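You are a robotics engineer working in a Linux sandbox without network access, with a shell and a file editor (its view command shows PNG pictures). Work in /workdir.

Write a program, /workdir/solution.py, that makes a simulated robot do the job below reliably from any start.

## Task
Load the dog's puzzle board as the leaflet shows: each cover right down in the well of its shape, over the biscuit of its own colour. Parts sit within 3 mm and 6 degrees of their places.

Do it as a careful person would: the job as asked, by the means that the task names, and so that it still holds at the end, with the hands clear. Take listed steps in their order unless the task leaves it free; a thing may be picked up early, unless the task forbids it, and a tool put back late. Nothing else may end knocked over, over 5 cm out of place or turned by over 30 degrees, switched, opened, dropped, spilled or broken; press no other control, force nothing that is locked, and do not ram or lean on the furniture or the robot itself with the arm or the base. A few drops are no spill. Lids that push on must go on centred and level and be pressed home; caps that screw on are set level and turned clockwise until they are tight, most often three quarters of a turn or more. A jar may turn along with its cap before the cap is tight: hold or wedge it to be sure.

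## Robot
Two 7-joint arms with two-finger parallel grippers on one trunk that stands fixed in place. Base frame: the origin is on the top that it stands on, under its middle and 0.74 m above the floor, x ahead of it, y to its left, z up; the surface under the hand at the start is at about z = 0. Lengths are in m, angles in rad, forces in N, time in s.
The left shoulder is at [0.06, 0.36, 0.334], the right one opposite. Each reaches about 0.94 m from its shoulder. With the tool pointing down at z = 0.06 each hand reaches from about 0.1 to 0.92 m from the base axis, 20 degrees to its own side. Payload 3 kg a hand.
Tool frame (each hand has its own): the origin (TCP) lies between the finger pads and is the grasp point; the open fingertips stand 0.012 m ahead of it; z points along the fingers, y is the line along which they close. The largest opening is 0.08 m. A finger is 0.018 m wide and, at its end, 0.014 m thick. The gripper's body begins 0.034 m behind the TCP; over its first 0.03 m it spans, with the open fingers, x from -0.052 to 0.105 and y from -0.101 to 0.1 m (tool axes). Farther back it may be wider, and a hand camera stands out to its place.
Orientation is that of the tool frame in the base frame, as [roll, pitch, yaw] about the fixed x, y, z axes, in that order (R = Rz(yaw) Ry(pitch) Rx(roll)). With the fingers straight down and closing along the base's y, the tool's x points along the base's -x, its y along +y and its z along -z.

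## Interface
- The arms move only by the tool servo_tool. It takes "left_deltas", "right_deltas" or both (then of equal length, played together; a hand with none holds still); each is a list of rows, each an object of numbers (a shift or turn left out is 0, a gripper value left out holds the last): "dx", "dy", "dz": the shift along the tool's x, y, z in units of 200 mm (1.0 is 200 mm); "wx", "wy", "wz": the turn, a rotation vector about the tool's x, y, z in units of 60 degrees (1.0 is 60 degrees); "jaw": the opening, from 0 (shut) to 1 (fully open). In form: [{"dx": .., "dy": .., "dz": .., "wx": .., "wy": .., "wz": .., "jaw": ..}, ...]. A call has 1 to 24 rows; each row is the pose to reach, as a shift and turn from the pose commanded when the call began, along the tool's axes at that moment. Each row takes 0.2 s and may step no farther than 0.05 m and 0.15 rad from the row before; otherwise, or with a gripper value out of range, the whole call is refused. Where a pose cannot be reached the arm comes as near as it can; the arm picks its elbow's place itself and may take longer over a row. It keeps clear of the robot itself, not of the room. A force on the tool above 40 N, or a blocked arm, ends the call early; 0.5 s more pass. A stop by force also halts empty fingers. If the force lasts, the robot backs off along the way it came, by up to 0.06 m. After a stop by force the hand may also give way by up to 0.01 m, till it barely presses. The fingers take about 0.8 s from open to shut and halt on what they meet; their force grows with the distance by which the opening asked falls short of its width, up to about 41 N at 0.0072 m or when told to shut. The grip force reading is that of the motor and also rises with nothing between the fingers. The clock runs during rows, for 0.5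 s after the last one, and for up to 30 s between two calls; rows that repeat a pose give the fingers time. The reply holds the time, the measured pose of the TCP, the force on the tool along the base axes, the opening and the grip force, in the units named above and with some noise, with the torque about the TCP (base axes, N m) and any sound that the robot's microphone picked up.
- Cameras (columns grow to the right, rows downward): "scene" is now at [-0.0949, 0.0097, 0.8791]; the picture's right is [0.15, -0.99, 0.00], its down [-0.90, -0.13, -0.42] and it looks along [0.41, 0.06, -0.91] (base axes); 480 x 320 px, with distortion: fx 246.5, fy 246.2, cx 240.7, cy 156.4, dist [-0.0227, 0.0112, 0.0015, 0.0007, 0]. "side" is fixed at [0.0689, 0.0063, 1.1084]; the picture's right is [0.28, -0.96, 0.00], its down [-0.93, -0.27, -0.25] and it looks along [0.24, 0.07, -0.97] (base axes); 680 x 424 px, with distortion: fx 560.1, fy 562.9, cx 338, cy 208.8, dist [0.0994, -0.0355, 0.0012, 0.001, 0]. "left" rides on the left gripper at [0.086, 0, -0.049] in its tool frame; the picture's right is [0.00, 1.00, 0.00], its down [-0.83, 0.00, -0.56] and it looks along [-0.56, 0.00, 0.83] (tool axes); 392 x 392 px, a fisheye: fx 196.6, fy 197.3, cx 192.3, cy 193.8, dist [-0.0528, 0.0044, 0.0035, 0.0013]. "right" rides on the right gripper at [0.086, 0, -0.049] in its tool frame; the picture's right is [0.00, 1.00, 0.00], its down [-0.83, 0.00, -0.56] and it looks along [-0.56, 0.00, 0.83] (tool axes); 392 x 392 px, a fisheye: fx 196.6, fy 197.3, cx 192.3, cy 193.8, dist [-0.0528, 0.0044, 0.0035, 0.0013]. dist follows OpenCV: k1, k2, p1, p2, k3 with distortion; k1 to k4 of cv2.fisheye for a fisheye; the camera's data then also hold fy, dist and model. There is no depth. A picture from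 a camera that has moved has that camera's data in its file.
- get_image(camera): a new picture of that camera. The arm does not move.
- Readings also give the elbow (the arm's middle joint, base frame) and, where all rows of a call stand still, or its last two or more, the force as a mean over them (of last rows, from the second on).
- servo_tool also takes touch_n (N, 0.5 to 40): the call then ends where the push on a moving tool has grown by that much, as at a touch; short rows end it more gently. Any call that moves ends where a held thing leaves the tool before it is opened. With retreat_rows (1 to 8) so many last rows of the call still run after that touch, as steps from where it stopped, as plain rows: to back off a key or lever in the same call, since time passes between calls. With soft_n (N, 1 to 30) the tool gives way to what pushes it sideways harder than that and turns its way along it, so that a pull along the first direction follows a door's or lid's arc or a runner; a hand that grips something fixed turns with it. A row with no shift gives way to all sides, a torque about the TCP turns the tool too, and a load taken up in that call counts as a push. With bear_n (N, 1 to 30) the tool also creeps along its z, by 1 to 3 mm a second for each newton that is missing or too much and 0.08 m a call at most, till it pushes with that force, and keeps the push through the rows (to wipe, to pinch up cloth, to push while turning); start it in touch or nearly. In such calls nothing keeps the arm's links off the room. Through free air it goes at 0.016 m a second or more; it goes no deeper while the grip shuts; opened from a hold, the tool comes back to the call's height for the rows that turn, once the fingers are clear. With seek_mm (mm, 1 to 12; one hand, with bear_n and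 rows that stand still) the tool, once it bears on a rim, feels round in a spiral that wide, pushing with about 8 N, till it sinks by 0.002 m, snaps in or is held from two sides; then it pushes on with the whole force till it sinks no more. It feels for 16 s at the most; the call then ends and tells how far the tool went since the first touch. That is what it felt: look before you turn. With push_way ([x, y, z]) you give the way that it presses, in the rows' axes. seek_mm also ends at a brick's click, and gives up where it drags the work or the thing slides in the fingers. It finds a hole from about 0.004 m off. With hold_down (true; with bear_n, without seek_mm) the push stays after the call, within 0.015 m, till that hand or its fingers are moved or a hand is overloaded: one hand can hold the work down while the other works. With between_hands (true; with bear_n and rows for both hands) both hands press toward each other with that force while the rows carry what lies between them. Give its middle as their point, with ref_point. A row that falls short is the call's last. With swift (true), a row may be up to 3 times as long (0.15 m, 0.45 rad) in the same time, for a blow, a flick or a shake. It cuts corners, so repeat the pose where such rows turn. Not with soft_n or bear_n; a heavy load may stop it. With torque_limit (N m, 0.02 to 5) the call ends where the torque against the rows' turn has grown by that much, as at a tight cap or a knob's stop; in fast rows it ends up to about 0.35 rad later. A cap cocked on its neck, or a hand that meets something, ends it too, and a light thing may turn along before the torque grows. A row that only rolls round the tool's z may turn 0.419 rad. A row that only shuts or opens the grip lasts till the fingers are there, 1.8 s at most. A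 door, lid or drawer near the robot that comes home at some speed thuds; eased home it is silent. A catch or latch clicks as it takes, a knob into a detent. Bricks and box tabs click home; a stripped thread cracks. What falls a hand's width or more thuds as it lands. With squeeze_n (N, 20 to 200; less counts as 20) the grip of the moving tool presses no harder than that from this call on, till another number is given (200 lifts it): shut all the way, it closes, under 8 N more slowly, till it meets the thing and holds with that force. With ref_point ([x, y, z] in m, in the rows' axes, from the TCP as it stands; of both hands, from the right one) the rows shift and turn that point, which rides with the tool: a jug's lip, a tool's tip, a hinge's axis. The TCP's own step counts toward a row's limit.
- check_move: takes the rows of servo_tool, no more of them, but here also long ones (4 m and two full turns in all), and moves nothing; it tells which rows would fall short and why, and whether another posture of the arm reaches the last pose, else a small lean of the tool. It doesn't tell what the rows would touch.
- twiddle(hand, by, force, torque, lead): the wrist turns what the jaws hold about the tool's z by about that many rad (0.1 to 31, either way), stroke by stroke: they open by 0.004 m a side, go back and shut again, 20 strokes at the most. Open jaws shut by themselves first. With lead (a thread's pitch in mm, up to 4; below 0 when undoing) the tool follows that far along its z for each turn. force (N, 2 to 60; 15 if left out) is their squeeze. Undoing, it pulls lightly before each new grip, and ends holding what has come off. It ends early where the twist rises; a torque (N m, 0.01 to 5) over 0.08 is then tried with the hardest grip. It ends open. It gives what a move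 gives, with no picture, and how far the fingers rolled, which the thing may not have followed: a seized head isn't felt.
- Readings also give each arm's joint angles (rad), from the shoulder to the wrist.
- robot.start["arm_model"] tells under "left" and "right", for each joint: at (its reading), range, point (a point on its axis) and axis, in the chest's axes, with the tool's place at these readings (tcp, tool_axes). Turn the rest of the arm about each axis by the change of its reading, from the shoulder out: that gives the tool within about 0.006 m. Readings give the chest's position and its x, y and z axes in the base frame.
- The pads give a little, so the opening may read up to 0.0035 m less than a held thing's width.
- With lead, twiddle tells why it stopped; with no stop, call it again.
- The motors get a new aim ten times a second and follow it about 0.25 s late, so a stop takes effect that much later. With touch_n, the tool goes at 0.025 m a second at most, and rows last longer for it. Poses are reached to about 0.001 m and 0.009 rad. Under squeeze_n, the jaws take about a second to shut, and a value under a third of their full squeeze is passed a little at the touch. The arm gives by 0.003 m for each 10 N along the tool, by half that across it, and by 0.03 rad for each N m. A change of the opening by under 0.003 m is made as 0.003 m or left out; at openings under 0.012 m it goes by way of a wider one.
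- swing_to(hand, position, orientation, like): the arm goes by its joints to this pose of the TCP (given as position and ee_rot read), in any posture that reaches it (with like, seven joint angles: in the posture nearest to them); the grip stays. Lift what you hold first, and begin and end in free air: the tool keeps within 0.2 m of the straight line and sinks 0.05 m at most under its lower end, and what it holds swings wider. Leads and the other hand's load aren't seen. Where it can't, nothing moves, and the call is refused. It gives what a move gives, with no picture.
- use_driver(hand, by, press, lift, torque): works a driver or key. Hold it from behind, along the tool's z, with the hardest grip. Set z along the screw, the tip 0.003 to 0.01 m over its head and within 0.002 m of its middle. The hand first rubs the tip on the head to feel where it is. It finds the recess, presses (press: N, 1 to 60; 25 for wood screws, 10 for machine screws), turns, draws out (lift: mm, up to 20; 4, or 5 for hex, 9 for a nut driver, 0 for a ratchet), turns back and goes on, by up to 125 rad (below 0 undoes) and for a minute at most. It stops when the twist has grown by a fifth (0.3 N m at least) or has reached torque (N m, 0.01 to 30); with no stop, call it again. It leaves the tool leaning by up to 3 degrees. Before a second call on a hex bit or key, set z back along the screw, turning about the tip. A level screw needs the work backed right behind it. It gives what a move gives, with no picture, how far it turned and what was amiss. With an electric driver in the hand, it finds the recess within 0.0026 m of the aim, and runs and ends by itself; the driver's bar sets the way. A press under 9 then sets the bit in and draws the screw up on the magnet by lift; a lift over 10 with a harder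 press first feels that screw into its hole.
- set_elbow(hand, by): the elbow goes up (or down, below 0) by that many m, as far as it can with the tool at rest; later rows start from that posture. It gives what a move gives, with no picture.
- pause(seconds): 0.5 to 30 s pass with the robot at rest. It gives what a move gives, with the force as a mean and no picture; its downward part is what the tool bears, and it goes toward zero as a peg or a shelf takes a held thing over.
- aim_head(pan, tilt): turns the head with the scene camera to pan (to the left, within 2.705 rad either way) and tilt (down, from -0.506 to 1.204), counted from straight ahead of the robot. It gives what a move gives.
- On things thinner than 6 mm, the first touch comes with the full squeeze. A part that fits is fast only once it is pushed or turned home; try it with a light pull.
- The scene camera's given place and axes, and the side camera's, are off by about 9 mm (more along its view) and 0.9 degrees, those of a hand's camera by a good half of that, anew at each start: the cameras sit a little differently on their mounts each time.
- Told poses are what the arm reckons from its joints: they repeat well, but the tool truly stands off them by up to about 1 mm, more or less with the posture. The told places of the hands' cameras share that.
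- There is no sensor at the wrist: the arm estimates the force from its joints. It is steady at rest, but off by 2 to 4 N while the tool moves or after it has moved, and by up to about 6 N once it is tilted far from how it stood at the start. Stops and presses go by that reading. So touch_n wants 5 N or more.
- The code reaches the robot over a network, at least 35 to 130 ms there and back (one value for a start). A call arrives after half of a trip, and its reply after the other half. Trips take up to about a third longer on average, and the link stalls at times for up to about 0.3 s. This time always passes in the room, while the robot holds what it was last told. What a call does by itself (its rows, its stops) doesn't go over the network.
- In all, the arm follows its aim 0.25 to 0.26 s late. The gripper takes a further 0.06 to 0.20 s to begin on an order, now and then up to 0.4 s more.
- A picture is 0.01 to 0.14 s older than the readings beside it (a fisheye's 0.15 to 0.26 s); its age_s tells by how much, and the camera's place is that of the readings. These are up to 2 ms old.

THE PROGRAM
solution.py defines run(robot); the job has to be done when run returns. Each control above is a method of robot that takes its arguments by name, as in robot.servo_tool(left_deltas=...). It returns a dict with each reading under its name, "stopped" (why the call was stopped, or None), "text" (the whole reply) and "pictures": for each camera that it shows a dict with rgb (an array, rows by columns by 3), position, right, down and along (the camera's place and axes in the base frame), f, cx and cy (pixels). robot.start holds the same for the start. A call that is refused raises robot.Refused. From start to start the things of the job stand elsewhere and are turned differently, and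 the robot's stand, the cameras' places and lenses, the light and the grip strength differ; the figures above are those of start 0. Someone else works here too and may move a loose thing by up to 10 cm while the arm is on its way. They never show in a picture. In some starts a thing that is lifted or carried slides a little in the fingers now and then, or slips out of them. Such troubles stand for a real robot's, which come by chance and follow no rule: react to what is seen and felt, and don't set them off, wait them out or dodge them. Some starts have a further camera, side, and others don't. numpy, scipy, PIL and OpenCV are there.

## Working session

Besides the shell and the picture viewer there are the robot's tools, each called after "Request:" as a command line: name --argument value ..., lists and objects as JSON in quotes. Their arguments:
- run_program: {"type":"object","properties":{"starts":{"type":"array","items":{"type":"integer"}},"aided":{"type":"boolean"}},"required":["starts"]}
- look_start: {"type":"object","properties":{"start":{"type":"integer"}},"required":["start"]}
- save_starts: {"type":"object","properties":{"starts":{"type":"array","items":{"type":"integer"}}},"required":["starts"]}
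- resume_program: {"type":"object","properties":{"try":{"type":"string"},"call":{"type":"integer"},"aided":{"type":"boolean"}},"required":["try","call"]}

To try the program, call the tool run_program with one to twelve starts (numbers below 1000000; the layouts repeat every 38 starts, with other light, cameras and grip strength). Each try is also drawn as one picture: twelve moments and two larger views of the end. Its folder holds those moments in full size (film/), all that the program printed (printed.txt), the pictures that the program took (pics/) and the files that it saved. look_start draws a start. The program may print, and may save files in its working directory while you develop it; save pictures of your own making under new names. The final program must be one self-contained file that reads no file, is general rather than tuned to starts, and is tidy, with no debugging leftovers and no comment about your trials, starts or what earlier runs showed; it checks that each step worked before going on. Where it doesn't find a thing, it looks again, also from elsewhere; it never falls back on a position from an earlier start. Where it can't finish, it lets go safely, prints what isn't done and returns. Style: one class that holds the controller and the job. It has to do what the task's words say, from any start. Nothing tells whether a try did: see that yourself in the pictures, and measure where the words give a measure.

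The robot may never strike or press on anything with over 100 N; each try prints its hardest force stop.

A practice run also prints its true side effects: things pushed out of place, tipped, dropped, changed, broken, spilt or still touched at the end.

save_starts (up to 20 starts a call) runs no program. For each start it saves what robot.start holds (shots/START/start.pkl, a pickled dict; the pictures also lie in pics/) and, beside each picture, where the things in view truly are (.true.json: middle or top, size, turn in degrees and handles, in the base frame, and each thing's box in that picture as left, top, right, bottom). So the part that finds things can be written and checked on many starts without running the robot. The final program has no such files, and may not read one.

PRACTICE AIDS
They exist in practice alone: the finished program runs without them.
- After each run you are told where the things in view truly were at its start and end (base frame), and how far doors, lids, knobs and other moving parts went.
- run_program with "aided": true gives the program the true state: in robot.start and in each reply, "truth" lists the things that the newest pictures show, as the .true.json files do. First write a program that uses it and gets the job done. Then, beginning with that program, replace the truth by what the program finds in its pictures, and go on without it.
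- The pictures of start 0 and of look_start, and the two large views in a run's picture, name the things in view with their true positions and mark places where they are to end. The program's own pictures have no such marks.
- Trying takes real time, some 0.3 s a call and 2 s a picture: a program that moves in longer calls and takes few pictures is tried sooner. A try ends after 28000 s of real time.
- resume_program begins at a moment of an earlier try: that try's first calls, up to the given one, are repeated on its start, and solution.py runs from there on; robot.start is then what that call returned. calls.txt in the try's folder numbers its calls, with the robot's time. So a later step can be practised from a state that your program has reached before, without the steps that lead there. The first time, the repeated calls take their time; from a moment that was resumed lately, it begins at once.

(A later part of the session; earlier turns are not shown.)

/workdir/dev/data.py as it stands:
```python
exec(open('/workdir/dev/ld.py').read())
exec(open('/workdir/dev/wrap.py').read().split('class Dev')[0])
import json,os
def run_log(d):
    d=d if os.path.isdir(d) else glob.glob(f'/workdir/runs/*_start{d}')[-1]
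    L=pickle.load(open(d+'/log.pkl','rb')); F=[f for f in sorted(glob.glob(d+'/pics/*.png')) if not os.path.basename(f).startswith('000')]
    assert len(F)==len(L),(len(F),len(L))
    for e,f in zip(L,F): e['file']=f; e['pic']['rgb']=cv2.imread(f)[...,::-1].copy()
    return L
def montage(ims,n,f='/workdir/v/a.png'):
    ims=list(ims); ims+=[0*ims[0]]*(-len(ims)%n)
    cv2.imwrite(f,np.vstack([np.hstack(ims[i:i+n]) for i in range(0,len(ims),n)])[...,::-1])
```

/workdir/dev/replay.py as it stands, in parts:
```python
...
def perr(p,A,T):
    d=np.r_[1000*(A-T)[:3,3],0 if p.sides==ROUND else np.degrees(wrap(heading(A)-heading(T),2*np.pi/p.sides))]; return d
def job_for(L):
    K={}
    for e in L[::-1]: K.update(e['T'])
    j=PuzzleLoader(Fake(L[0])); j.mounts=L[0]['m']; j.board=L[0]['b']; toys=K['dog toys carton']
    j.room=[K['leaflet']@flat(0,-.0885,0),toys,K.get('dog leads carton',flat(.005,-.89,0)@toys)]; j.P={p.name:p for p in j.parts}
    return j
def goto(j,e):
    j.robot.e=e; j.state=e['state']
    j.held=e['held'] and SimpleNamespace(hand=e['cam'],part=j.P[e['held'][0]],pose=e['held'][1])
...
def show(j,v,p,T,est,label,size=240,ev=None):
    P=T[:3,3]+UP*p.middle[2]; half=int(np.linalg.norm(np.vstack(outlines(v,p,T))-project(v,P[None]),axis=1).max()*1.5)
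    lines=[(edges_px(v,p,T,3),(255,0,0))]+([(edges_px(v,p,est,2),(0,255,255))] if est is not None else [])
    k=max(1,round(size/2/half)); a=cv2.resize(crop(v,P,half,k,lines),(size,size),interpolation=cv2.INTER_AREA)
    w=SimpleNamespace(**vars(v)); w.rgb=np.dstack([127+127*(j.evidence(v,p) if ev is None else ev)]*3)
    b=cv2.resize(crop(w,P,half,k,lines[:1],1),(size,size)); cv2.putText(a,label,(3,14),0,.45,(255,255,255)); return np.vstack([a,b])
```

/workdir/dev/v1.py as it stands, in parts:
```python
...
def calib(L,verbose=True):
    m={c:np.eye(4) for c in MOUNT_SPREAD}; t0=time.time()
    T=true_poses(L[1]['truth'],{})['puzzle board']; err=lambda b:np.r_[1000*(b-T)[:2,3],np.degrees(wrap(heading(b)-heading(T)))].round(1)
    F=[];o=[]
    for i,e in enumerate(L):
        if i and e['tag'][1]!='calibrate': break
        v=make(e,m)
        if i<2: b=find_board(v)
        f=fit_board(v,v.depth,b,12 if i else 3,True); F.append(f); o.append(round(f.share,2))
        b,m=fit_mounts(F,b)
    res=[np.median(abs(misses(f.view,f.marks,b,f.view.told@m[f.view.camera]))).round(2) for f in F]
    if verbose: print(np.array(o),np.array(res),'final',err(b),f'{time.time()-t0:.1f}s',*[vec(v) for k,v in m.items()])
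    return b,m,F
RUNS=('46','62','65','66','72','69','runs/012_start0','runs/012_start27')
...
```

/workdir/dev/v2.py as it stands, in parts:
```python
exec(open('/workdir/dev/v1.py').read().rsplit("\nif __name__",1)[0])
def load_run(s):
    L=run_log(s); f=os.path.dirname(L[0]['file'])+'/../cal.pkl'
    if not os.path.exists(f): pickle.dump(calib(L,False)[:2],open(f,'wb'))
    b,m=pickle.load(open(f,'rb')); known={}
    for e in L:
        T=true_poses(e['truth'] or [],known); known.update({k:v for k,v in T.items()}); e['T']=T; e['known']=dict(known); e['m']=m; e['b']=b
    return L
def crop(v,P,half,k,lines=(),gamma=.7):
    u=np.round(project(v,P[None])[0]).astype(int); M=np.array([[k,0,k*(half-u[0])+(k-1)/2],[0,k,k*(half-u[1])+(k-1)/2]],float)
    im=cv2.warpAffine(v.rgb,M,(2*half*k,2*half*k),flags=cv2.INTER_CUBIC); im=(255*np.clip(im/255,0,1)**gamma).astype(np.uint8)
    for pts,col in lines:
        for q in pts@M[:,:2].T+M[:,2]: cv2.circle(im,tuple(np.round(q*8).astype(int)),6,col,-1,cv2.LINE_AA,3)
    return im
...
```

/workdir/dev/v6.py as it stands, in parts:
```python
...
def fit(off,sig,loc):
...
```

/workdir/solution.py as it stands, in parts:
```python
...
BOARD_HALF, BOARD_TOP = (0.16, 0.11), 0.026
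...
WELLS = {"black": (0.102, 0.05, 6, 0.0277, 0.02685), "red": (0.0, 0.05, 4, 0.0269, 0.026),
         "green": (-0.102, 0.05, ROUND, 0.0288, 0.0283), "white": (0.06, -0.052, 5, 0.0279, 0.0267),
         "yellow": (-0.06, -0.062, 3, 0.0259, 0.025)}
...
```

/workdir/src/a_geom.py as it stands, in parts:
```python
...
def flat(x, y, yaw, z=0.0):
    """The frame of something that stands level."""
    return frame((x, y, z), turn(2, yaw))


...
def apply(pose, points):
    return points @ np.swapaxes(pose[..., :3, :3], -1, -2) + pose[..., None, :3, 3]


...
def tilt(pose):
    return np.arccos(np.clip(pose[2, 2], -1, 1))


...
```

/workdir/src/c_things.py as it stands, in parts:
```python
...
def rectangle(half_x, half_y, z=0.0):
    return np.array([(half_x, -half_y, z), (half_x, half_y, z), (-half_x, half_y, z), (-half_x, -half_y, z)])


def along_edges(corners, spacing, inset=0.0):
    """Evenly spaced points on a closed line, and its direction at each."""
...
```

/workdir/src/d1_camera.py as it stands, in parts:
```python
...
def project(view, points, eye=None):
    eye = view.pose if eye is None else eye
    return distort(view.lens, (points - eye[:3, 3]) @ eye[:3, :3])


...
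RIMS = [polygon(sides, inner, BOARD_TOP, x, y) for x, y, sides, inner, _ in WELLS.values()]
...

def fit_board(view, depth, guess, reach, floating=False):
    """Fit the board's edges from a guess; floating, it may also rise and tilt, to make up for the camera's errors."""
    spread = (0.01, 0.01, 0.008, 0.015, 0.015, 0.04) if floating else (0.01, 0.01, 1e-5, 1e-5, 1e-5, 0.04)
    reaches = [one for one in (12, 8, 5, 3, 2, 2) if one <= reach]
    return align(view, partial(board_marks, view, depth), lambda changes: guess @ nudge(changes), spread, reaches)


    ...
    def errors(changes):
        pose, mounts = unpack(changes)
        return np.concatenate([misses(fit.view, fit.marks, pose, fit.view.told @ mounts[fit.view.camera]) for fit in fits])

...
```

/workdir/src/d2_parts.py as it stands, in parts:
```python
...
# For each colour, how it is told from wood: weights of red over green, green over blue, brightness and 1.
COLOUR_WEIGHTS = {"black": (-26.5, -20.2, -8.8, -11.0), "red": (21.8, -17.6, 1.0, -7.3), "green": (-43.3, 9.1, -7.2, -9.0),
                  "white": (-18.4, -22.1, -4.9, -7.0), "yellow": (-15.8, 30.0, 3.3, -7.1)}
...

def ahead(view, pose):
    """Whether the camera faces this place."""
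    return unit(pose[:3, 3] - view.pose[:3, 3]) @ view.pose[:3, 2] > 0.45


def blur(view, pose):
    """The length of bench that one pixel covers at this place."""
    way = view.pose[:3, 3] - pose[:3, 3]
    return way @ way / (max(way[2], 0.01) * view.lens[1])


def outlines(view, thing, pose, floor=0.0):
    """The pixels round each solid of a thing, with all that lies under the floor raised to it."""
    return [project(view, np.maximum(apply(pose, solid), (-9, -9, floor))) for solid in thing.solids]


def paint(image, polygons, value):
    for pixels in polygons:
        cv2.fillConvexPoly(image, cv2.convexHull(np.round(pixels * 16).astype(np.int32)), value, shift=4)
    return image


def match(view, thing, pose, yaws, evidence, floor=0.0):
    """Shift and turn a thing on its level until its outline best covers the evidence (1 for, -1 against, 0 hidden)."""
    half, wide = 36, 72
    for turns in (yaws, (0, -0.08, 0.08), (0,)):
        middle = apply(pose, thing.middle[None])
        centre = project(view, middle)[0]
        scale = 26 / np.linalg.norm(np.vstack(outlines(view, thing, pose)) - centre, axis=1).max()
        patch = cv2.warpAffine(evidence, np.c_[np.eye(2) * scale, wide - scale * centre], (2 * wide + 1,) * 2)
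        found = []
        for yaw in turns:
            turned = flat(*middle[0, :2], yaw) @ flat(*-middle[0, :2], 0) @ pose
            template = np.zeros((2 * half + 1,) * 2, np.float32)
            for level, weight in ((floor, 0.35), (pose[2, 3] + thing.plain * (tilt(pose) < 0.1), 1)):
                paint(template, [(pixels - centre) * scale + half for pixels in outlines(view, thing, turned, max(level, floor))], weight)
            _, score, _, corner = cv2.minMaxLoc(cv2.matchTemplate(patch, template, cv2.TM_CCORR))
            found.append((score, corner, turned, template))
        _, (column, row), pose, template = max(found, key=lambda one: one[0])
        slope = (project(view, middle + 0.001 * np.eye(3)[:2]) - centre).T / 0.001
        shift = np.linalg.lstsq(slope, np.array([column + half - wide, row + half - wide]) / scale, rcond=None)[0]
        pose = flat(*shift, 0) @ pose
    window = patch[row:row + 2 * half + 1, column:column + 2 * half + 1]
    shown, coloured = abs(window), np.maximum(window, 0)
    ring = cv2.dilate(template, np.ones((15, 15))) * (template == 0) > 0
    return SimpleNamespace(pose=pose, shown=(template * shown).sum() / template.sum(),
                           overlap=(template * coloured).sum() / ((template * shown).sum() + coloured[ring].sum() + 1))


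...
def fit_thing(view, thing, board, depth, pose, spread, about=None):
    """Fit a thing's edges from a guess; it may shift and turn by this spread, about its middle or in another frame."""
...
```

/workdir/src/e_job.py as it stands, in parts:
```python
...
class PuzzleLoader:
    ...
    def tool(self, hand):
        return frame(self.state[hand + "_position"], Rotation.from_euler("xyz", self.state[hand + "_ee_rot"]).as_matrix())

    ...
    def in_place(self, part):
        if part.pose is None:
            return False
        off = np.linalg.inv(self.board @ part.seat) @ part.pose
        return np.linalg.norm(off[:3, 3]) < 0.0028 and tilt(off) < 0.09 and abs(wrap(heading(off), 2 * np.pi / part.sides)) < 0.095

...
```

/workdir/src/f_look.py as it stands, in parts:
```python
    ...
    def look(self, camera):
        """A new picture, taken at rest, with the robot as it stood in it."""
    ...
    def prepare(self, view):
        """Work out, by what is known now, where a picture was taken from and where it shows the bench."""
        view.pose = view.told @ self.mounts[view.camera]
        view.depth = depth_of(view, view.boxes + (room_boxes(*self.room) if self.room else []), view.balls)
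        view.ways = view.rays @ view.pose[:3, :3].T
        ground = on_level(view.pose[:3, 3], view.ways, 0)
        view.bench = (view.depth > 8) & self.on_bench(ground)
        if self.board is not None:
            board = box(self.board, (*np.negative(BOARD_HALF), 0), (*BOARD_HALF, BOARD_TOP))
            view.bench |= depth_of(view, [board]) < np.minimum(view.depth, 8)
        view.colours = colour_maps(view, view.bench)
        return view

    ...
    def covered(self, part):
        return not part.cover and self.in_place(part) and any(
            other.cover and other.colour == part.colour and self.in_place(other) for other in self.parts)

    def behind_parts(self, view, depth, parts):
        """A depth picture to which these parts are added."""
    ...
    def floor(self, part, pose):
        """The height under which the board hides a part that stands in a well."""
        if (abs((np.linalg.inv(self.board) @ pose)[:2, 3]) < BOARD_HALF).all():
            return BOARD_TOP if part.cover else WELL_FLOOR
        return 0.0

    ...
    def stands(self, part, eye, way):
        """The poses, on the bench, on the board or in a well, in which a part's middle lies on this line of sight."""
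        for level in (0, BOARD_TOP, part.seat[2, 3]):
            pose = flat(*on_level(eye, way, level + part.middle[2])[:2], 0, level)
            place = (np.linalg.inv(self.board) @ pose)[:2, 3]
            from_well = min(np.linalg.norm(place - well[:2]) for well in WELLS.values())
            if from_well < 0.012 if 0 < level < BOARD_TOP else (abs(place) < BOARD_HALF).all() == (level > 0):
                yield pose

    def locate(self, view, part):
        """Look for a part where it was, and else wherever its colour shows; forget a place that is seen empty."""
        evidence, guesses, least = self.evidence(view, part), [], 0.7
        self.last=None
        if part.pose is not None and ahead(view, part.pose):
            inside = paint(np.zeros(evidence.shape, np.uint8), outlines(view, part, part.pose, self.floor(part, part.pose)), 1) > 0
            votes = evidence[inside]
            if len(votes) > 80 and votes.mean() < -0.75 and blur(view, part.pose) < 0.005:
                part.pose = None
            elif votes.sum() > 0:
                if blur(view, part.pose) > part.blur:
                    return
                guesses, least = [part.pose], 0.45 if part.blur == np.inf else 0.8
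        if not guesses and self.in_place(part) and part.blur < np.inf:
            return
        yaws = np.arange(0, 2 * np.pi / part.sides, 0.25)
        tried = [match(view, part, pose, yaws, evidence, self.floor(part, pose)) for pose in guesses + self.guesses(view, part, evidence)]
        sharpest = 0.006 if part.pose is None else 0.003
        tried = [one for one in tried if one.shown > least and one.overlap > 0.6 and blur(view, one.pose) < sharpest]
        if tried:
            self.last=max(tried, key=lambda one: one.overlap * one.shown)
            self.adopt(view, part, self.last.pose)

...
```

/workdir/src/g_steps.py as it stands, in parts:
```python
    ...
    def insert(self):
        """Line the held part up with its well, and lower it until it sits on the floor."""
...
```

View /workdir/v/a.png

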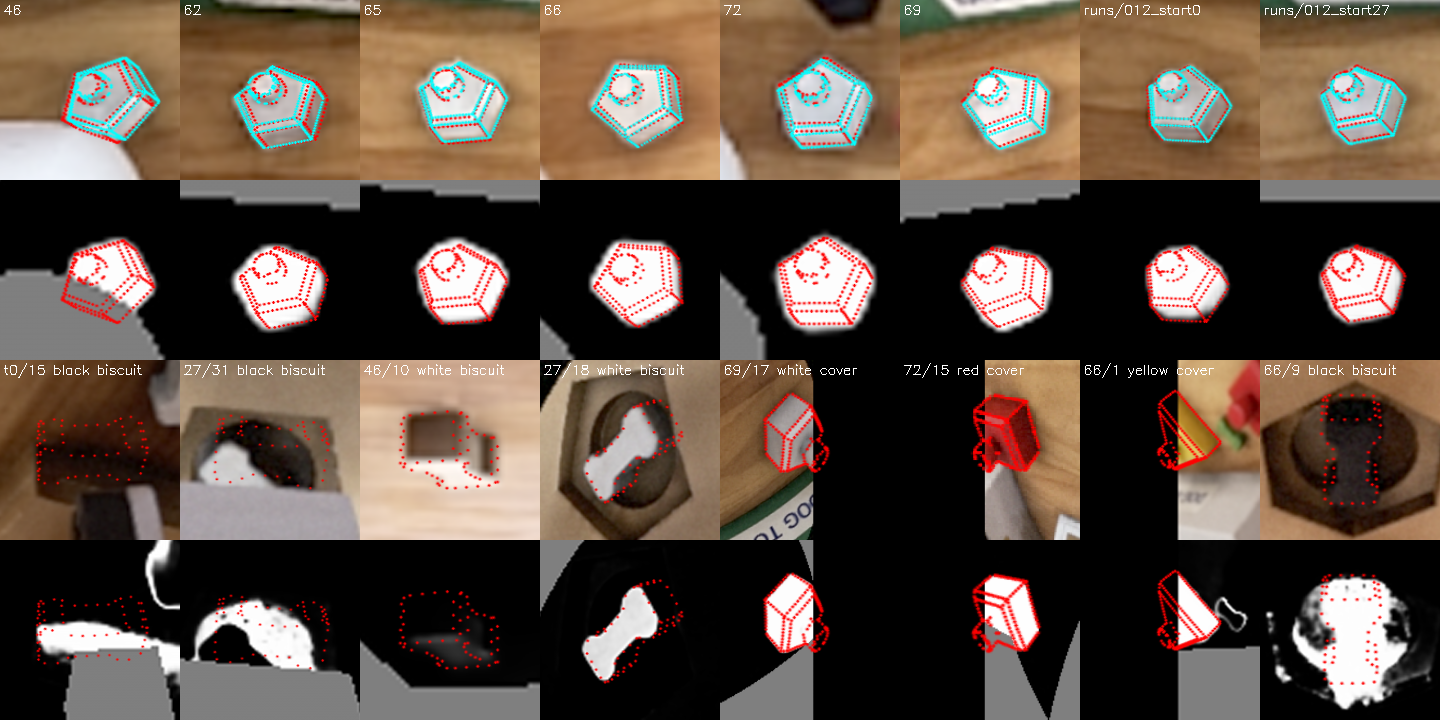

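```bash
cd /workdir; cat > dev/v6d.py <<'E'
exec(open('/workdir/dev/v6.py').read().split('for cfg')[0])
def feats(rgb,ok,off,k,top):
    v=gaussian_filter(rgb.astype(np.float32),(.8,.8,0)); g=np.log(v+off)-k*np.log(top-v); f=np.dstack([g[...,0]-g[...,1],g[...,1]-g[...,2],g[...,1]])
    return f-np.median(f[ok],0)
for cfg in((6,.15,265),(6,.3,275),(6,.5,290),(3,.3,275),(6,.8,320)): w=fit(*cfg); print(w.T.round(1).tolist())
for s,i,c,rgb,ok,lab in D:
    if s=='46' and i==10: print(np.median(rgb[ok],0),np.percentile(rgb[lab==4],(25,50,75),axis=0),rgb.max((0,1)))
E
OMP_NUM_THREADS=1 python dev/v6d.py
```

```text
6 0.15 265 recall [0.85 0.9  0.93 0.82 0.82 0.88 0.97 0.97 0.96 0.98 0.99] wood-> [0.2  0.1  0.03 0.09 0.13] 0.1126
[[-25.9, -17.7, -7.1, -11.0], [20.4, -16.8, 0.6, -7.3], [-40.1, 8.3, -6.0, -9.5], [-19.0, -19.5, -3.4, -6.9], [-13.5, 29.2, 2.8, -7.3]]
6 0.3 275 recall [0.84 0.9  0.93 0.82 0.83 0.88 0.97 0.97 0.95 0.98 0.99] wood-> [0.18 0.09 0.03 0.11 0.13] 0.1091
[[-23.7, -17.0, -6.1, -11.2], [20.3, -16.1, 0.6, -7.3], [-37.6, 8.0, -5.2, -10.0], [-18.4, -17.8, -2.6, -6.9], [-13.2, 28.1, 2.2, -7.4]]
6 0.5 290 recall [0.86 0.91 0.93 0.83 0.83 0.87 0.97 0.97 0.95 0.99 0.99] wood-> [0.17 0.08 0.04 0.11 0.14] 0.1061
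[[-21.7, -16.4, -5.3, -11.5], [18.7, -17.9, 0.0, -7.5], [-34.9, 7.8, -4.5, -10.2], [-16.3, -17.2, -1.9, -6.9], [-10.7, 27.0, 1.5, -7.5]]
3 0.3 275 recall [0.85 0.91 0.93 0.82 0.84 0.88 0.97 0.97 0.95 0.98 0.99] wood-> [0.16 0.1  0.03 0.13 0.16] 0.1102
[[-20.7, -18.1, -6.8, -11.2], [20.3, -17.1, 0.6, -7.3], [-36.0, 9.2, -4.7, -9.5], [-17.2, -18.4, -3.1, -6.9], [-13.4, 25.2, 3.2, -7.3]]
6 0.8 320 recall [0.85 0.91 0.93 0.83 0.84 0.88 0.97 0.97 0.95 0.99 0.99] wood-> [0.16 0.09 0.03 0.11 0.15] 0.1022
[[-19.8, -15.8, -4.6, -11.8], [17.4, -17.4, 0.0, -7.6], [-32.9, 7.8, -4.0, -10.5], [-15.6, -15.7, -1.4, -7.1], [-10.2, 25.7, 0.7, -7.5]]
[86. 55. 32.] [[ 62.25  40.25  28.  ]
 [ 80.5   58.5   44.5 ]
 [164.   147.   134.25]] [255 255 255]
```

```bash
cd /workdir; cat > dev/v6d.py <<'E'
exec(open('/workdir/dev/v6.py').read().split('for cfg')[0])
W0=np.array([[-19.8, -15.8, -4.6, -11.8], [17.4, -17.4, 0.0, -7.6], [-32.9, 7.8, -4.0, -10.5], [-15.6, -15.7, -1.4, -7.1], [-10.2, 25.7, 0.7, -7.5]],np.float32)
def feats(rgb,ok,off,k,top):
    v=gaussian_filter(rgb.astype(np.float32),(.8,.8,0)); g=np.log(v+off)-k[0]*np.log(top-v); f=np.dstack([g[...,0]-g[...,1],g[...,1]-g[...,2],g[...,1]])
    f=f-np.median(f[ok],0); loc=k[1]
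    if not loc: return f
    wood=(ok&((f@W0[:,:3].T+W0[:,3]).max(-1)<-1)).astype(np.float32)
    m=cv2.blur(cv2.blur(np.dstack([f*wood[...,None],wood]),(loc,loc)),(loc,loc))
    return f-m[...,:3]/(m[...,3:]+.02)
for cfg in((6,(1.2,0),340),(10,(1,0),300),(10,(1.5,0),340),(10,(1,31),300)): w=fit(*cfg); print(w.T.round(1).tolist())
ims=[]
for s,i,c,rgb,ok,lab in D:
    if s=='46' and i in(9,10,11): ims.append(rgb)
montage(ims,3)
E
OMP_NUM_THREADS=1 python dev/v6d.py
```

```text
6 (1.2, 0) 340 recall [0.85 0.91 0.93 0.83 0.85 0.88 0.97 0.97 0.96 0.98 0.99] wood-> [0.16 0.09 0.04 0.11 0.15] 0.0998
[[-18.7, -14.5, -3.8, -12.1], [16.5, -16.9, -0.2, -7.8], [-30.4, 7.5, -3.4, -10.8], [-14.3, -14.4, -0.9, -7.2], [-8.9, 24.6, 0.1, -7.7]]
10 (1, 0) 300 recall [0.84 0.91 0.92 0.82 0.84 0.88 0.97 0.97 0.95 0.98 0.99] wood-> [0.18 0.09 0.05 0.11 0.12] 0.1022
[[-17.9, -15.3, -3.0, -12.1], [16.9, -18.9, -0.4, -7.8], [-30.2, 8.0, -3.2, -11.2], [-13.9, -14.7, 0.0, -7.0], [-9.1, 26.9, -1.2, -7.8]]
10 (1.5, 0) 340 recall [0.86 0.91 0.92 0.83 0.84 0.88 0.97 0.97 0.95 0.98 0.99] wood-> [0.18 0.07 0.05 0.11 0.13] 0.1005
[[-16.7, -15.3, -2.7, -12.7], [15.6, -19.6, -0.4, -8.1], [-28.7, 7.8, -2.8, -11.0], [-12.5, -14.4, 0.1, -7.2], [-7.8, 25.8, -1.8, -7.9]]
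10 (1, 31) 300 recall [0.83 0.92 0.94 0.84 0.86 0.9  0.97 0.97 0.94 0.99 0.99] wood-> [0.14 0.1  0.03 0.12 0.14] 0.091
[[-21.5, -17.3, -3.3, -11.5], [16.2, -17.8, -0.7, -7.4], [-33.7, 6.2, -3.1, -9.9], [-19.7, -12.5, -0.4, -6.2], [-5.6, 30.0, -1.4, -6.7]]
```

View /workdir/v/a.png

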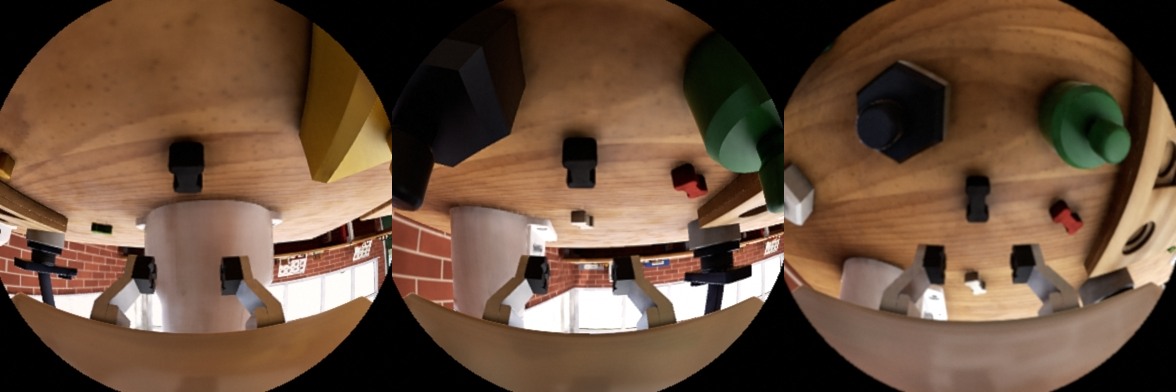

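```bash
cd /workdir; cat > dev/v6d.py <<'E'
exec(open('/workdir/dev/v6.py').read().split('for cfg')[0])
W0=np.array([[-21.5, -17.3, -3.3, -11.5], [16.2, -17.8, -0.7, -7.4], [-33.7, 6.2, -3.1, -9.9], [-19.7, -12.5, -0.4, -6.2], [-5.6, 30.0, -1.4, -6.7]],np.float32)
def feats(rgb,ok,*a):
    v=gaussian_filter(rgb.astype(np.float32),(.8,.8,0)); g=np.log((v+10)/(300-v)); f=np.dstack([g[...,0]-g[...,1],g[...,1]-g[...,2],g[...,1]])
    f=f-np.median(f[ok],0)
    wood=(ok&((f@W0[:,:3].T+W0[:,3]).max(-1)<0)).astype(np.float32)
    m=cv2.GaussianBlur(np.dstack([f*wood[...,None],wood]),(0,0),14)
    return f-m[...,:3]/(m[...,3:]+.02)
w=fit(0,0,0); print(w.T.round(1).tolist())
S={k:[] for k in(1,4,6,9)}
for s,i,c,rgb,ok,lab in D:
    f=feats(rgb,ok)
    for k in S:
        q=f[lab==k]
        if len(q)>(60 if k<6 else 250): S[k].append(np.percentile(q[:,2],(50,75)))
for k,n in zip(S,('black b','white b','black c','white c')):
    A=np.array(S[k]); print(n,len(A)); print(np.percentile(A,(0,2,10,50,90,98,100),axis=0).T)
E
OMP_NUM_THREADS=1 python dev/v6d.py
```

```text
0 0 0 recall [0.81 0.92 0.94 0.84 0.86 0.9  0.97 0.97 0.94 0.98 0.99] wood-> [0.13 0.11 0.02 0.09 0.16] 0.0893
[[-20.9, -17.9, -3.2, -11.0], [14.8, -18.5, -1.0, -7.4], [-33.7, 5.9, -3.1, -9.8], [-20.0, -12.9, -0.4, -6.2], [-6.7, 28.0, -1.5, -6.7]]
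black b 72
[[-2.94 -2.7  -2.58 -1.58 -0.76 -0.34 -0.25]
 [-2.11 -2.   -1.94 -1.32 -0.51 -0.25 -0.18]]
white b 153
[[-1.59 -1.04 -0.45  0.91  1.93  2.09  2.21]
 [-0.51 -0.19  0.34  1.43  2.12  2.27  2.42]]
black c 105
[[-2.8  -2.64 -2.42 -1.92 -1.44 -1.17 -0.57]
 [-2.45 -2.29 -1.93 -1.59 -1.13 -0.74 -0.33]]
white c 75
[[-0.61 -0.32  0.16  0.93  1.36  1.53  1.68]
 [-0.22 -0.    0.73  1.29  1.72  1.84  1.89]]
```

```bash
cd /workdir; python - <<'E'
p='src/d2_parts.py'; s=open(p).read()
a=s.index('COLOUR_WEIGHTS = '); b=s.index('def ahead')
s=s[:a]+'''COLOUR_WEIGHTS = {"black": (-20.9, -17.9, -3.2, -11.0), "red": (14.8, -18.5, -1.0, -7.4),
                  "green": (-33.7, 5.9, -3.1, -9.8), "white": (-20.0, -12.9, -0.4, -6.2),
                  "yellow": (-6.7, 28.0, -1.5, -6.7)}


def colour_maps(view):
    """How likely each pixel is of each colour, judged against the wood round it."""
    rgb, weights = gaussian_filter(view.rgb, (0.8, 0.8, 0)), np.array(list(COLOUR_WEIGHTS.values()), np.float32)
    red, green, blue = np.moveaxis(np.log((rgb + 10) / (300 - rgb)), -1, 0)
    traits = np.dstack([red - green, green - blue, green])
    traits -= np.median(traits[view.bench if view.bench.sum() > 500 else view.depth > 0], 0)
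    wood = view.bench & (traits @ weights[:, :3].T + weights[:, 3] < 0).all(-1)
    around = cv2.GaussianBlur(np.dstack([traits * wood[..., None], wood]), (0, 0), 14)
    traits -= around[..., :3] / (around[..., 3:] + 0.02)
    odds = np.exp(np.minimum(traits @ weights[:, :3].T + weights[:, 3], 60))
    maps = dict(zip(COLOUR_WEIGHTS, np.moveaxis(odds / (1 + odds.sum(-1, keepdims=True)), -1, 0)))
    grey, light = maps["black"] + maps["white"], 0.5 + 0.5 * np.tanh(3 * (traits[..., 2] + 0.1))
    return dict(maps, black=grey * (1 - light), white=grey * light)


'''+s[b:]
s=s.replace('''    shown, coloured = abs(window), np.maximum(window, 0)
    ring = cv2.dilate(template, np.ones((15, 15))) * (template == 0) > 0
    return SimpleNamespace(pose=pose, shown=(template * shown).sum() / template.sum(),
                           overlap=(template * coloured).sum() / ((template * shown).sum() + coloured[ring].sum() + 1))
''','''    coloured, ring = np.maximum(window, 0), cv2.dilate(template, np.ones((15, 15))) * (template == 0) > 0
    return SimpleNamespace(pose=pose, shown=(window[ring] != 0).mean(),
                           overlap=(template * coloured).sum() / ((template * abs(window)).sum() + coloured[ring].sum() + 1))


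def votes(view, part, pose, evidence):
    """The evidence within the outline of a part's upper faces."""
    level = pose[2, 3] + part.plain * (tilt(pose) < 0.1)
    return evidence[paint(np.zeros(evidence.shape, np.uint8), outlines(view, part, pose, level), 1) > 0]
''')
open(p,'w').write(s)

p='src/f_look.py'; s=open(p).read()
s=s.replace("colour_maps(view, view.bench)","colour_maps(view)")
s=s.replace('''            from_well = min(np.linalg.norm(place - well[:2]) for well in WELLS.values())
            if from_well < 0.012 if 0 < level < BOARD_TOP else (abs(place) < BOARD_HALF).all() == (level > 0):
                yield pose
''','''            from_well = min(np.linalg.norm(place - well[:2]) for well in WELLS.values())
            if level == (0 if (abs(place) > BOARD_HALF).any() else part.seat[2, 3] if from_well < 0.012 else BOARD_TOP):
                yield pose
''')
a=s.index('    def locate')
s=s[:a]+'''    def match_part(self, view, part, pose, evidence):
        return match(view, part, pose, np.arange(0, 2 * np.pi / part.sides, 0.25), evidence, self.floor(part, pose))

    def confirm(self, view, part, guesses, evidence, spread=(0.003, 0.003, 0, 0, 0, 0.08)):
        """The exact pose of a part that is thought to be near one of these; None unless edges and colour bear it out."""
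        depth = self.behind_parts(view, view.depth, [other for other in self.parts if other is not part])
        fits = [fit_thing(view, part, self.board, depth, pose, spread) for pose in guesses]
        fits = [fit for fit in fits if fit.share > 0.5 and fit.hits > 25 and votes(view, part, fit.pose, evidence).sum() > 0]
        self.last=max(fits, key=lambda fit: fit.hits) if fits else None
        return max(fits, key=lambda fit: fit.hits).pose if fits else None

    def locate(self, view, part):
        """Look for a part wherever its colour shows, unless it is known better; forget a place that is seen empty."""
        evidence = self.evidence(view, part)
        if part.pose is not None and ahead(view, part.pose):
            said = votes(view, part, part.pose, evidence)
            if said.sum() > 0 and blur(view, part.pose) > part.blur:
                return
            if len(said) > 60 and said.mean() < -0.8 and blur(view, part.pose) < (0.005 if part.cover else 0.002):
                part.pose = None
        if self.in_place(part):
            return
        tried = [self.match_part(view, part, pose, evidence) for pose in self.guesses(view, part, evidence)]
        for found in sorted(tried, key=lambda one: -one.overlap):
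            pose, rough = found.pose, blur(view, found.pose)
            least, roughest = (0.5 if part.cover else 0.7, 0.008) if part.pose is None else (0.85, 0.003)
            if found.overlap < 0.6 or found.shown < least or rough > roughest:
                continue
            if rough < 0.002:
                pose = self.confirm(view, part, [pose], evidence)
            if pose is not None:
                if part.pose is None or rough < part.blur or np.linalg.norm((pose - part.pose)[:3, 3]) > 0.008 + 5 * rough:
                    part.pose, part.blur = pose, rough
                return

    def notice(self, view, but=None):
        """Update all parts that stand in a picture, the covers first."""
        for part in self.parts[::-1]:
            if part is not but and not self.covered(part):
                self.locate(view, part)

    def inspect(self, hand, part):
        """Find the exact pose of the part under a hand, or that it is not there."""
        view = self.look(hand)
        self.notice(view, but=part)
        evidence = self.evidence(view, part)
        guesses = [part.pose, self.match_part(view, part, part.pose, evidence).pose]
        part.pose, part.blur = self.confirm(view, part, guesses, evidence), blur(view, part.pose)
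        if part.pose is None:
            self.locate(view, part)
        return view
'''
open(p,'w').write(s)
E
cat > dev/w1.py <<'E'
exec(open('/workdir/dev/replay.py').read())
R=[]
for s in sys.argv[1:] or RUNS:
    L=load_run(s); j=job_for(L); t0=time.time()
    for i,e in enumerate(L):
        goto(j,e); foc=e['focus'] if e['tag'][1]=='inspect' else None
        if foc:
            F=j.P[foc]
            if e['tag'][2]=='put': F.pose=e['known'][foc]@flat(.001,-.001,.03)
            elif F.pose is None or np.linalg.norm((F.pose-e['parts'][foc])[:2,3])>.02: print(s,i,'had no/wrong',foc); F.pose=e['parts'][foc]
        old={p.name:p.pose for p in j.parts}
        if foc: v=j.inspect(e['cam'],F)
        else: v=j.look(e['cam']); j.notice(v,but=j.held and j.held.part)
        for p in j.parts:
            T=e['known'].get(p.name)
            if T is None or p.pose is old[p.name]: continue
            if p.pose is None: print(s,i,'FOCUS MISSED' if foc==p.name else 'forgot',p.name,perr(p,old[p.name],T),p.name in e['T']); continue
            er=perr(p,p.pose,T); R.append((s,i,p.name,e['tag'][2] if foc==p.name else e['cam'],er,j.last.share if foc==p.name and j.last else -1,p.blur))
            if np.linalg.norm(er[:3])>3+3000*p.blur: print(s,i,e['cam'],'FALSE',p.name,round(1000*p.blur,1),er)
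        if e['tag'][1]=='calibrate' and L[i+1]['tag'][1]!='calibrate': print(s,i,'missing',[p.name for p in j.parts if p.pose is None])
print('time/pic',round((time.time()-t0)/len(L),2))
for tag in('take','put'):
    for n in j.P:
        X=[r for r in R if r[2]==n and r[3]==tag]
        if X: E=np.array([r[4] for r in X]); print(tag,n.ljust(15),len(X),'rms',np.sqrt((E**2).mean(0)),'max',abs(E).max(0),'min share',round(min(r[5] for r in X),2))
E
OMP_NUM_THREADS=1 python dev/w1.py | tail -60
```

```text
46 6 missing []
46 21 forgot green cover [ 57.6 -35.1   0.    0. ] True
62 6 missing []
62 19 had no/wrong green biscuit
65 6 missing []
66 6 missing ['black biscuit']
66 7 had no/wrong black biscuit
72 6 missing ['black biscuit']
72 7 had no/wrong black biscuit
69 6 missing []
runs/012_start0 6 missing ['black biscuit']
runs/012_start27 6 missing []
runs/012_start27 14 left FALSE green biscuit 0.7 [ 1.9 12.2 18.  -1.2]
time/pic 0.19
take black biscuit   11 rms [0.9 0.9 0.  0.5] max [1.6 1.9 0.  1.2] min share 0.65
take red biscuit     9 rms [0.7 0.7 0.  0.7] max [1.2 1.7 0.  1.5] min share 0.83
take green biscuit   14 rms [0.9 0.8 0.  0.9] max [2.1 1.8 0.  1.7] min share 0.62
take white biscuit   14 rms [0.8 0.8 0.  1. ] max [1.5 1.6 0.  2.2] min share 0.64
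take yellow biscuit  13 rms [1.  0.9 0.  0.4] max [2.  1.8 0.  0.7] min share 0.65
take black cover     8 rms [1.  0.5 0.  0.8] max [1.7 0.8 0.  1.5] min share 0.73
take red cover       9 rms [0.5 0.3 0.  0.3] max [0.7 0.6 0.  0.5] min share 0.87
take green cover     8 rms [0.5 0.6 0.  0. ] max [0.9 1.  0.  0. ] min share 0.7
take white cover     8 rms [0.9 0.4 0.  0.8] max [1.6 0.5 0.  1.1] min share 0.62
take yellow cover    8 rms [0.7 0.7 0.  0.5] max [1.3 1.4 0.  0.7] min share 0.76
put black biscuit   11 rms [0.9 0.8 0.  0.3] max [1.8 1.5 0.  0.6] min share 0.69
put red biscuit     9 rms [0.8 0.8 0.  1. ] max [1.5 2.1 0.  1.7] min share 0.68
put green biscuit   10 rms [1.  3.9 5.7 1.2] max [ 1.9 12.2 18.   3.2] min share 0.55
put white biscuit   13 rms [0.6 0.9 0.  0.4] max [0.9 1.6 0.  0.9] min share 0.58
put yellow biscuit  12 rms [0.6 0.6 0.  0.5] max [1.1 1.2 0.  0.8] min share 0.62
put black cover     8 rms [0.7 0.4 0.  0.4] max [0.9 0.8 0.  0.9] min share 0.69
put red cover       9 rms [0.6 0.5 0.  0.2] max [1.2 0.8 0.  0.4] min share 0.8
put green cover     8 rms [0.4 1.  0.  0. ] max [0.7 1.4 0.  0. ] min share 0.73
put white cover     8 rms [0.8 0.5 0.  0.6] max [1.4 0.8 0.  1. ] min share 0.56
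put yellow cover    8 rms [0.6 0.5 0.  0.4] max [1.1 0.7 0.  0.7] min share 0.64
```

```bash
cd /workdir; cat > dev/w4.py <<'E'
exec(open('/workdir/dev/replay.py').read())
ims=[];R={}
for s in RUNS:
    L=load_run(s); j=job_for(L)
    for i,e in enumerate(L):
        if (s,i)==('runs/012_start27',14):
            goto(j,e); v=j.look(e['cam']); p=j.P[e['focus']]; T=e['T'][p.name]; f=fit_thing(v,p,j.board,v.depth,T,(.003,.003,0,0,0,.08)); print(f.share,f.hits,votes(v,p,f.pose,j.evidence(v,p)).mean())
            ims.insert(0,show(j,v,p,T,f.pose,'27/14',200))
        if e['tag'][1]!='sight': continue
        goto(j,e); v=j.look(e['cam']); p=j.held.part; tool=j.tool(e['cam'])
        for q in j.parts: q.pose=e['known'].get(q.name)
        depth=j.behind_parts(v,v.depth,[q for q in j.parts if q is not p])
        f=fit_thing(v,p,j.board,v.depth,tool@j.held.pose,(.002,.0003,.002,.01,.04,.06 if p.cover else .01),tool)
        d=np.linalg.inv(tool)@f.pose@np.linalg.inv(j.held.pose); er=np.r_[1000*d[:3,3],np.degrees(Rotation.from_matrix(d[:3,:3]).as_rotvec())]
        b=fit_board(v,j.behind_parts(v,v.depth,j.parts),j.board,5); S=p.seat
        R.setdefault(p.name,[]).append(np.r_[er,100*f.share,1000*(b.pose@S-j.board@S)[:2,3],100*b.share,b.hits])
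        if abs(er[:3]).max()>2.2 or abs(er[3:]).max()>3 or f.share<.45: ims.append(show(j,v,p,tool@j.held.pose,f.pose,f'{s[-2:]}/{i} {er[[0,2,4,5]]}',200))
for n,X in R.items():
    X=np.array(X); print(n.ljust(15),len(X),'mean',X.mean(0)[:6],'sd',X.std(0)[:6],'share',X[:,6].min().round(),'board',abs(X[:,7:9]).max(0),X[:,9:].min(0))
print(len(ims)); montage(ims[:14],7)
E
OMP_NUM_THREADS=1 python dev/w4.py | tail -60
```

```text
0.5555555555555556 90 0.86684906
black biscuit   6 mean [-0.8  0.2  0.  -0.1 -0.3  0. ] sd [1.2 0.4 0.9 0.1 1.4 0.2] share 61.0 board [1.2 0.7] [ 86. 184.]
red biscuit     8 mean [-1.  -0.2  0.4  0.  -1.9 -0.1] sd [0.9 0.2 0.7 0.2 1.1 0.3] share 56.0 board [0.4 0.5] [ 82.9 271. ]
white biscuit   8 mean [-0.8  0.   0.2 -0.1 -0.8 -0. ] sd [1.9 0.3 1.2 0.1 1.8 0.2] share 55.0 board [0.7 0.9] [ 86.2 219. ]
yellow biscuit  8 mean [-0.9  0.   0.1  0.1 -0.6 -0. ] sd [0.8 0.3 1.  0.2 1.5 0.2] share 56.0 board [1.5 0.9] [ 84.8 229. ]
black cover     9 mean [ 0.4  0.4 -0.3 -0.1 -0.6  0. ] sd [0.8 0.4 0.2 0.4 0.4 0.5] share 79.0 board [0.6 0.6] [ 94.6 198. ]
red cover       8 mean [ 0.2  0.2 -0.1 -0.  -0.8 -0.6] sd [0.4 0.4 0.5 0.2 0.2 1.2] share 82.0 board [1.7 0.8] [ 91.6 271. ]
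green cover     9 mean [-1.1  0.2  0.5 -0.  -0.1  1. ] sd [0.7 0.3 0.4 0.2 0.4 0.6] share 79.0 board [2.9 0.9] [ 92.1 137. ]
white cover     8 mean [ 1.   0.  -1.2  0.1 -0.5  0.2] sd [0.9 0.3 0.3 0.2 0.6 0.5] share 66.0 board [2. 1.] [ 90.3 112. ]
yellow cover    8 mean [ 0.3 -0.2 -0.8  0.2 -0.8  0.2] sd [1.1 0.4 0.6 0.4 0.5 0.6] share 66.0 board [1.7 1.3] [71.3 51. ]
green biscuit   6 mean [-1.2  0.2  0.4 -0.  -1.5  0.2] sd [0.8 0.2 0.8 0.2 1.5 0.3] share 59.0 board [1.7 1. ] [ 78.5 203. ]
11
```

View /workdir/v/a.png

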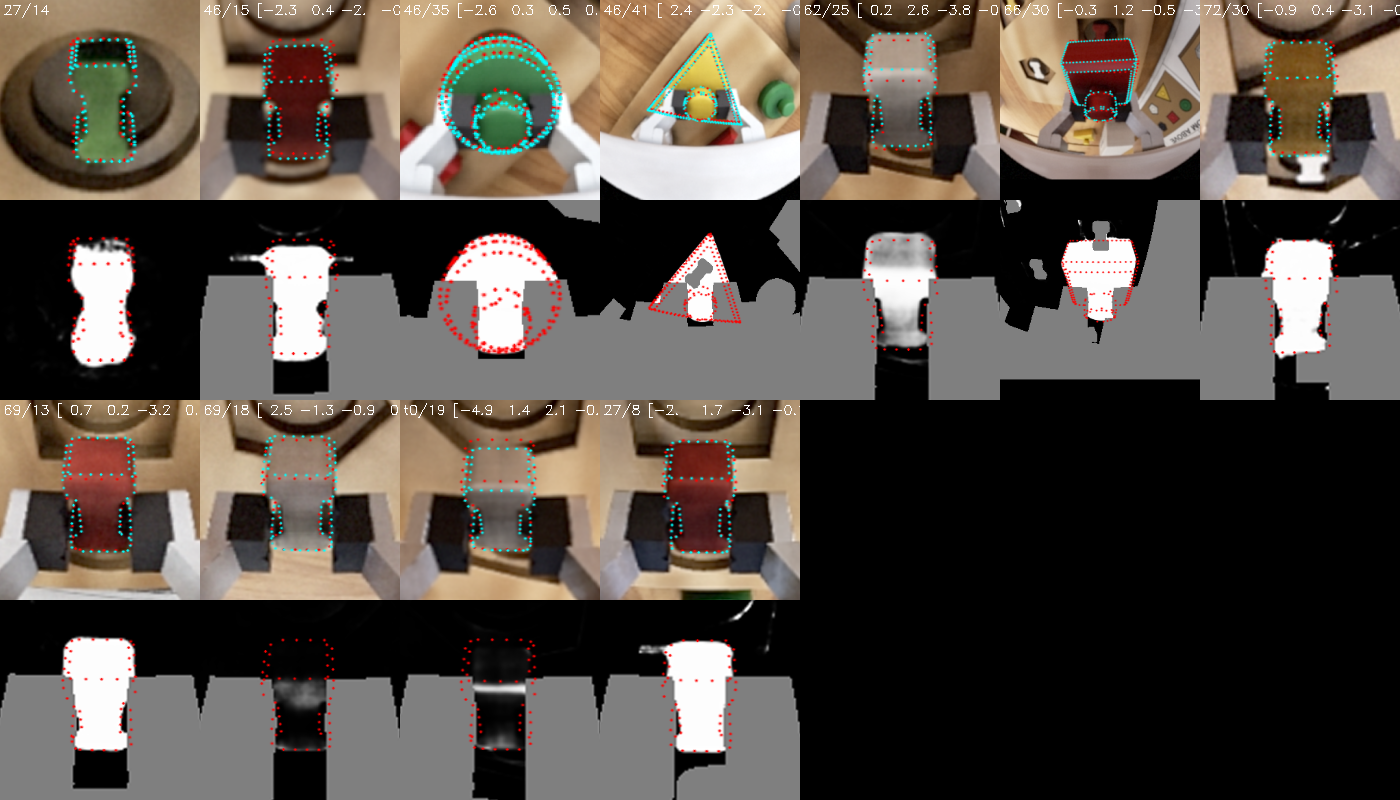

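```bash
cd /workdir; python - <<'E'
p='src/d1_camera.py'; s=open(p).read()
s=s.replace('''def fit_board(view, depth, guess, reach, floating=False):
    """Fit the board's edges from a guess; floating, it may also rise and tilt, to make up for the camera's errors."""
    spread = (0.01, 0.01, 0.008, 0.015, 0.015, 0.04) if floating else (0.01, 0.01, 1e-5, 1e-5, 1e-5, 0.04)
''','''def fit_board(view, depth, guess, reach, play):
    """Fit the board's edges from a guess; it may also rise and tilt by some play, to make up for the camera's errors."""
    spread = (0.01, 0.01, play, 2 * play, 2 * play, 0.04)
''')
open(p,'w').write(s)
p='dev/v1.py'; s=open(p).read(); s=s.replace("12 if i else 3,True)","12 if i else 3,.008)"); open(p,'w').write(s)
E
sed -i 's/fit.share > 0.5 and/fit.share > 0.42 and/' src/f_look.py
cat > dev/w5.py <<'E'
exec(open('/workdir/dev/replay.py').read())
ims=[];R=[]
for s in RUNS:
    L=load_run(s); j=job_for(L)
    for i,e in enumerate(L):
        if e['tag'][1]!='sight': continue
        goto(j,e); v=j.look(e['cam']); p=j.held.part; tool=j.tool(e['cam'])
        for q in j.parts: q.pose=e['known'].get(q.name)
        depth=j.behind_parts(v,v.depth,j.parts); S=p.seat; o=[]
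        for play in(1e-5,.0003,.001):
            b=fit_board(v,depth,j.board,5,play); o+=list((np.linalg.inv(tool)@(b.pose@S-j.board@S))[:3,3]*1000)
        R.append(o+[p.cover])
        if np.linalg.norm(o[:2])>1.6:
            print(s,i,p.name,np.array(o),b.hits,round(b.share,2),'board true moved',(e['known']['puzzle board']-L[1]['T']['puzzle board'])[:2,3]*1000)
            P=np.vstack([along_edges(r,.004)[0] for r in RIMS]+[along_edges(rectangle(*BOARD_HALF,BOARD_TOP),.006)[0]])
            ims.append(crop(v,(j.board@S)[:3,3],120,2,[(project(v,apply(j.board,P)),(255,0,0)),(b.marks.found,(0,255,255))]))
R=np.array(R); np.set_printoptions(precision=2)
for c in(0,1): print(R[R[:,-1]==c].mean(0),R[R[:,-1]==c].std(0))
montage(ims[:6],3)
E
OMP_NUM_THREADS=1 python dev/w5.py | tail -60
```

```text
65 18 green biscuit [-1.  -1.7 -0.  -0.8 -1.6 -0.4 -0.6 -1.5 -0.5] 225 0.95 board true moved [0. 0.]
65 35 red cover [-0.7 -1.6 -0.  -0.6 -1.6 -0.4 -0.6 -1.6 -0.4] 280 0.95 board true moved [-1.  0.]
65 38 green cover [-0.8 -2.9 -0.  -0.7 -2.8 -0.2 -0.6 -2.8 -0.3] 170 0.97 board true moved [-1.  0.]
65 41 white cover [-2.1 -0.6 -0.  -2.1 -0.6 -0.1 -2.1 -0.6 -0.2] 168 0.97 board true moved [-1.  0.]
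66 16 green biscuit [ 0.3 -1.6  0.   0.6 -1.5 -0.3  0.7 -1.5 -0.5] 243 0.96 board true moved [0. 0.]
66 30 red cover [ 0.3 -1.7  0.   0.3 -1.7  0.   0.3 -1.7  0.1] 297 0.97 board true moved [-1.  0.]
66 33 green cover [ 0.3 -2.9  0.   0.4 -2.9 -0.1  0.4 -2.8 -0.2] 203 0.98 board true moved [-1.  0.]
66 39 yellow cover [ 1.1  1.8 -0.   1.1  1.8 -0.   1.2  1.8 -0.1] 88 0.98 board true moved [-1.  0.]
[-0.1  -0.13 -0.   -0.04 -0.14 -0.14 -0.02 -0.13 -0.17  0.  ] [0.45 0.65 0.   0.45 0.64 0.23 0.45 0.63 0.25 0.  ]
[ 0.01 -0.3  -0.03  0.02 -0.29 -0.11  0.04 -0.28 -0.14  1.  ] [0.6  0.82 0.11 0.61 0.81 0.15 0.62 0.8  0.2  0.  ]
```

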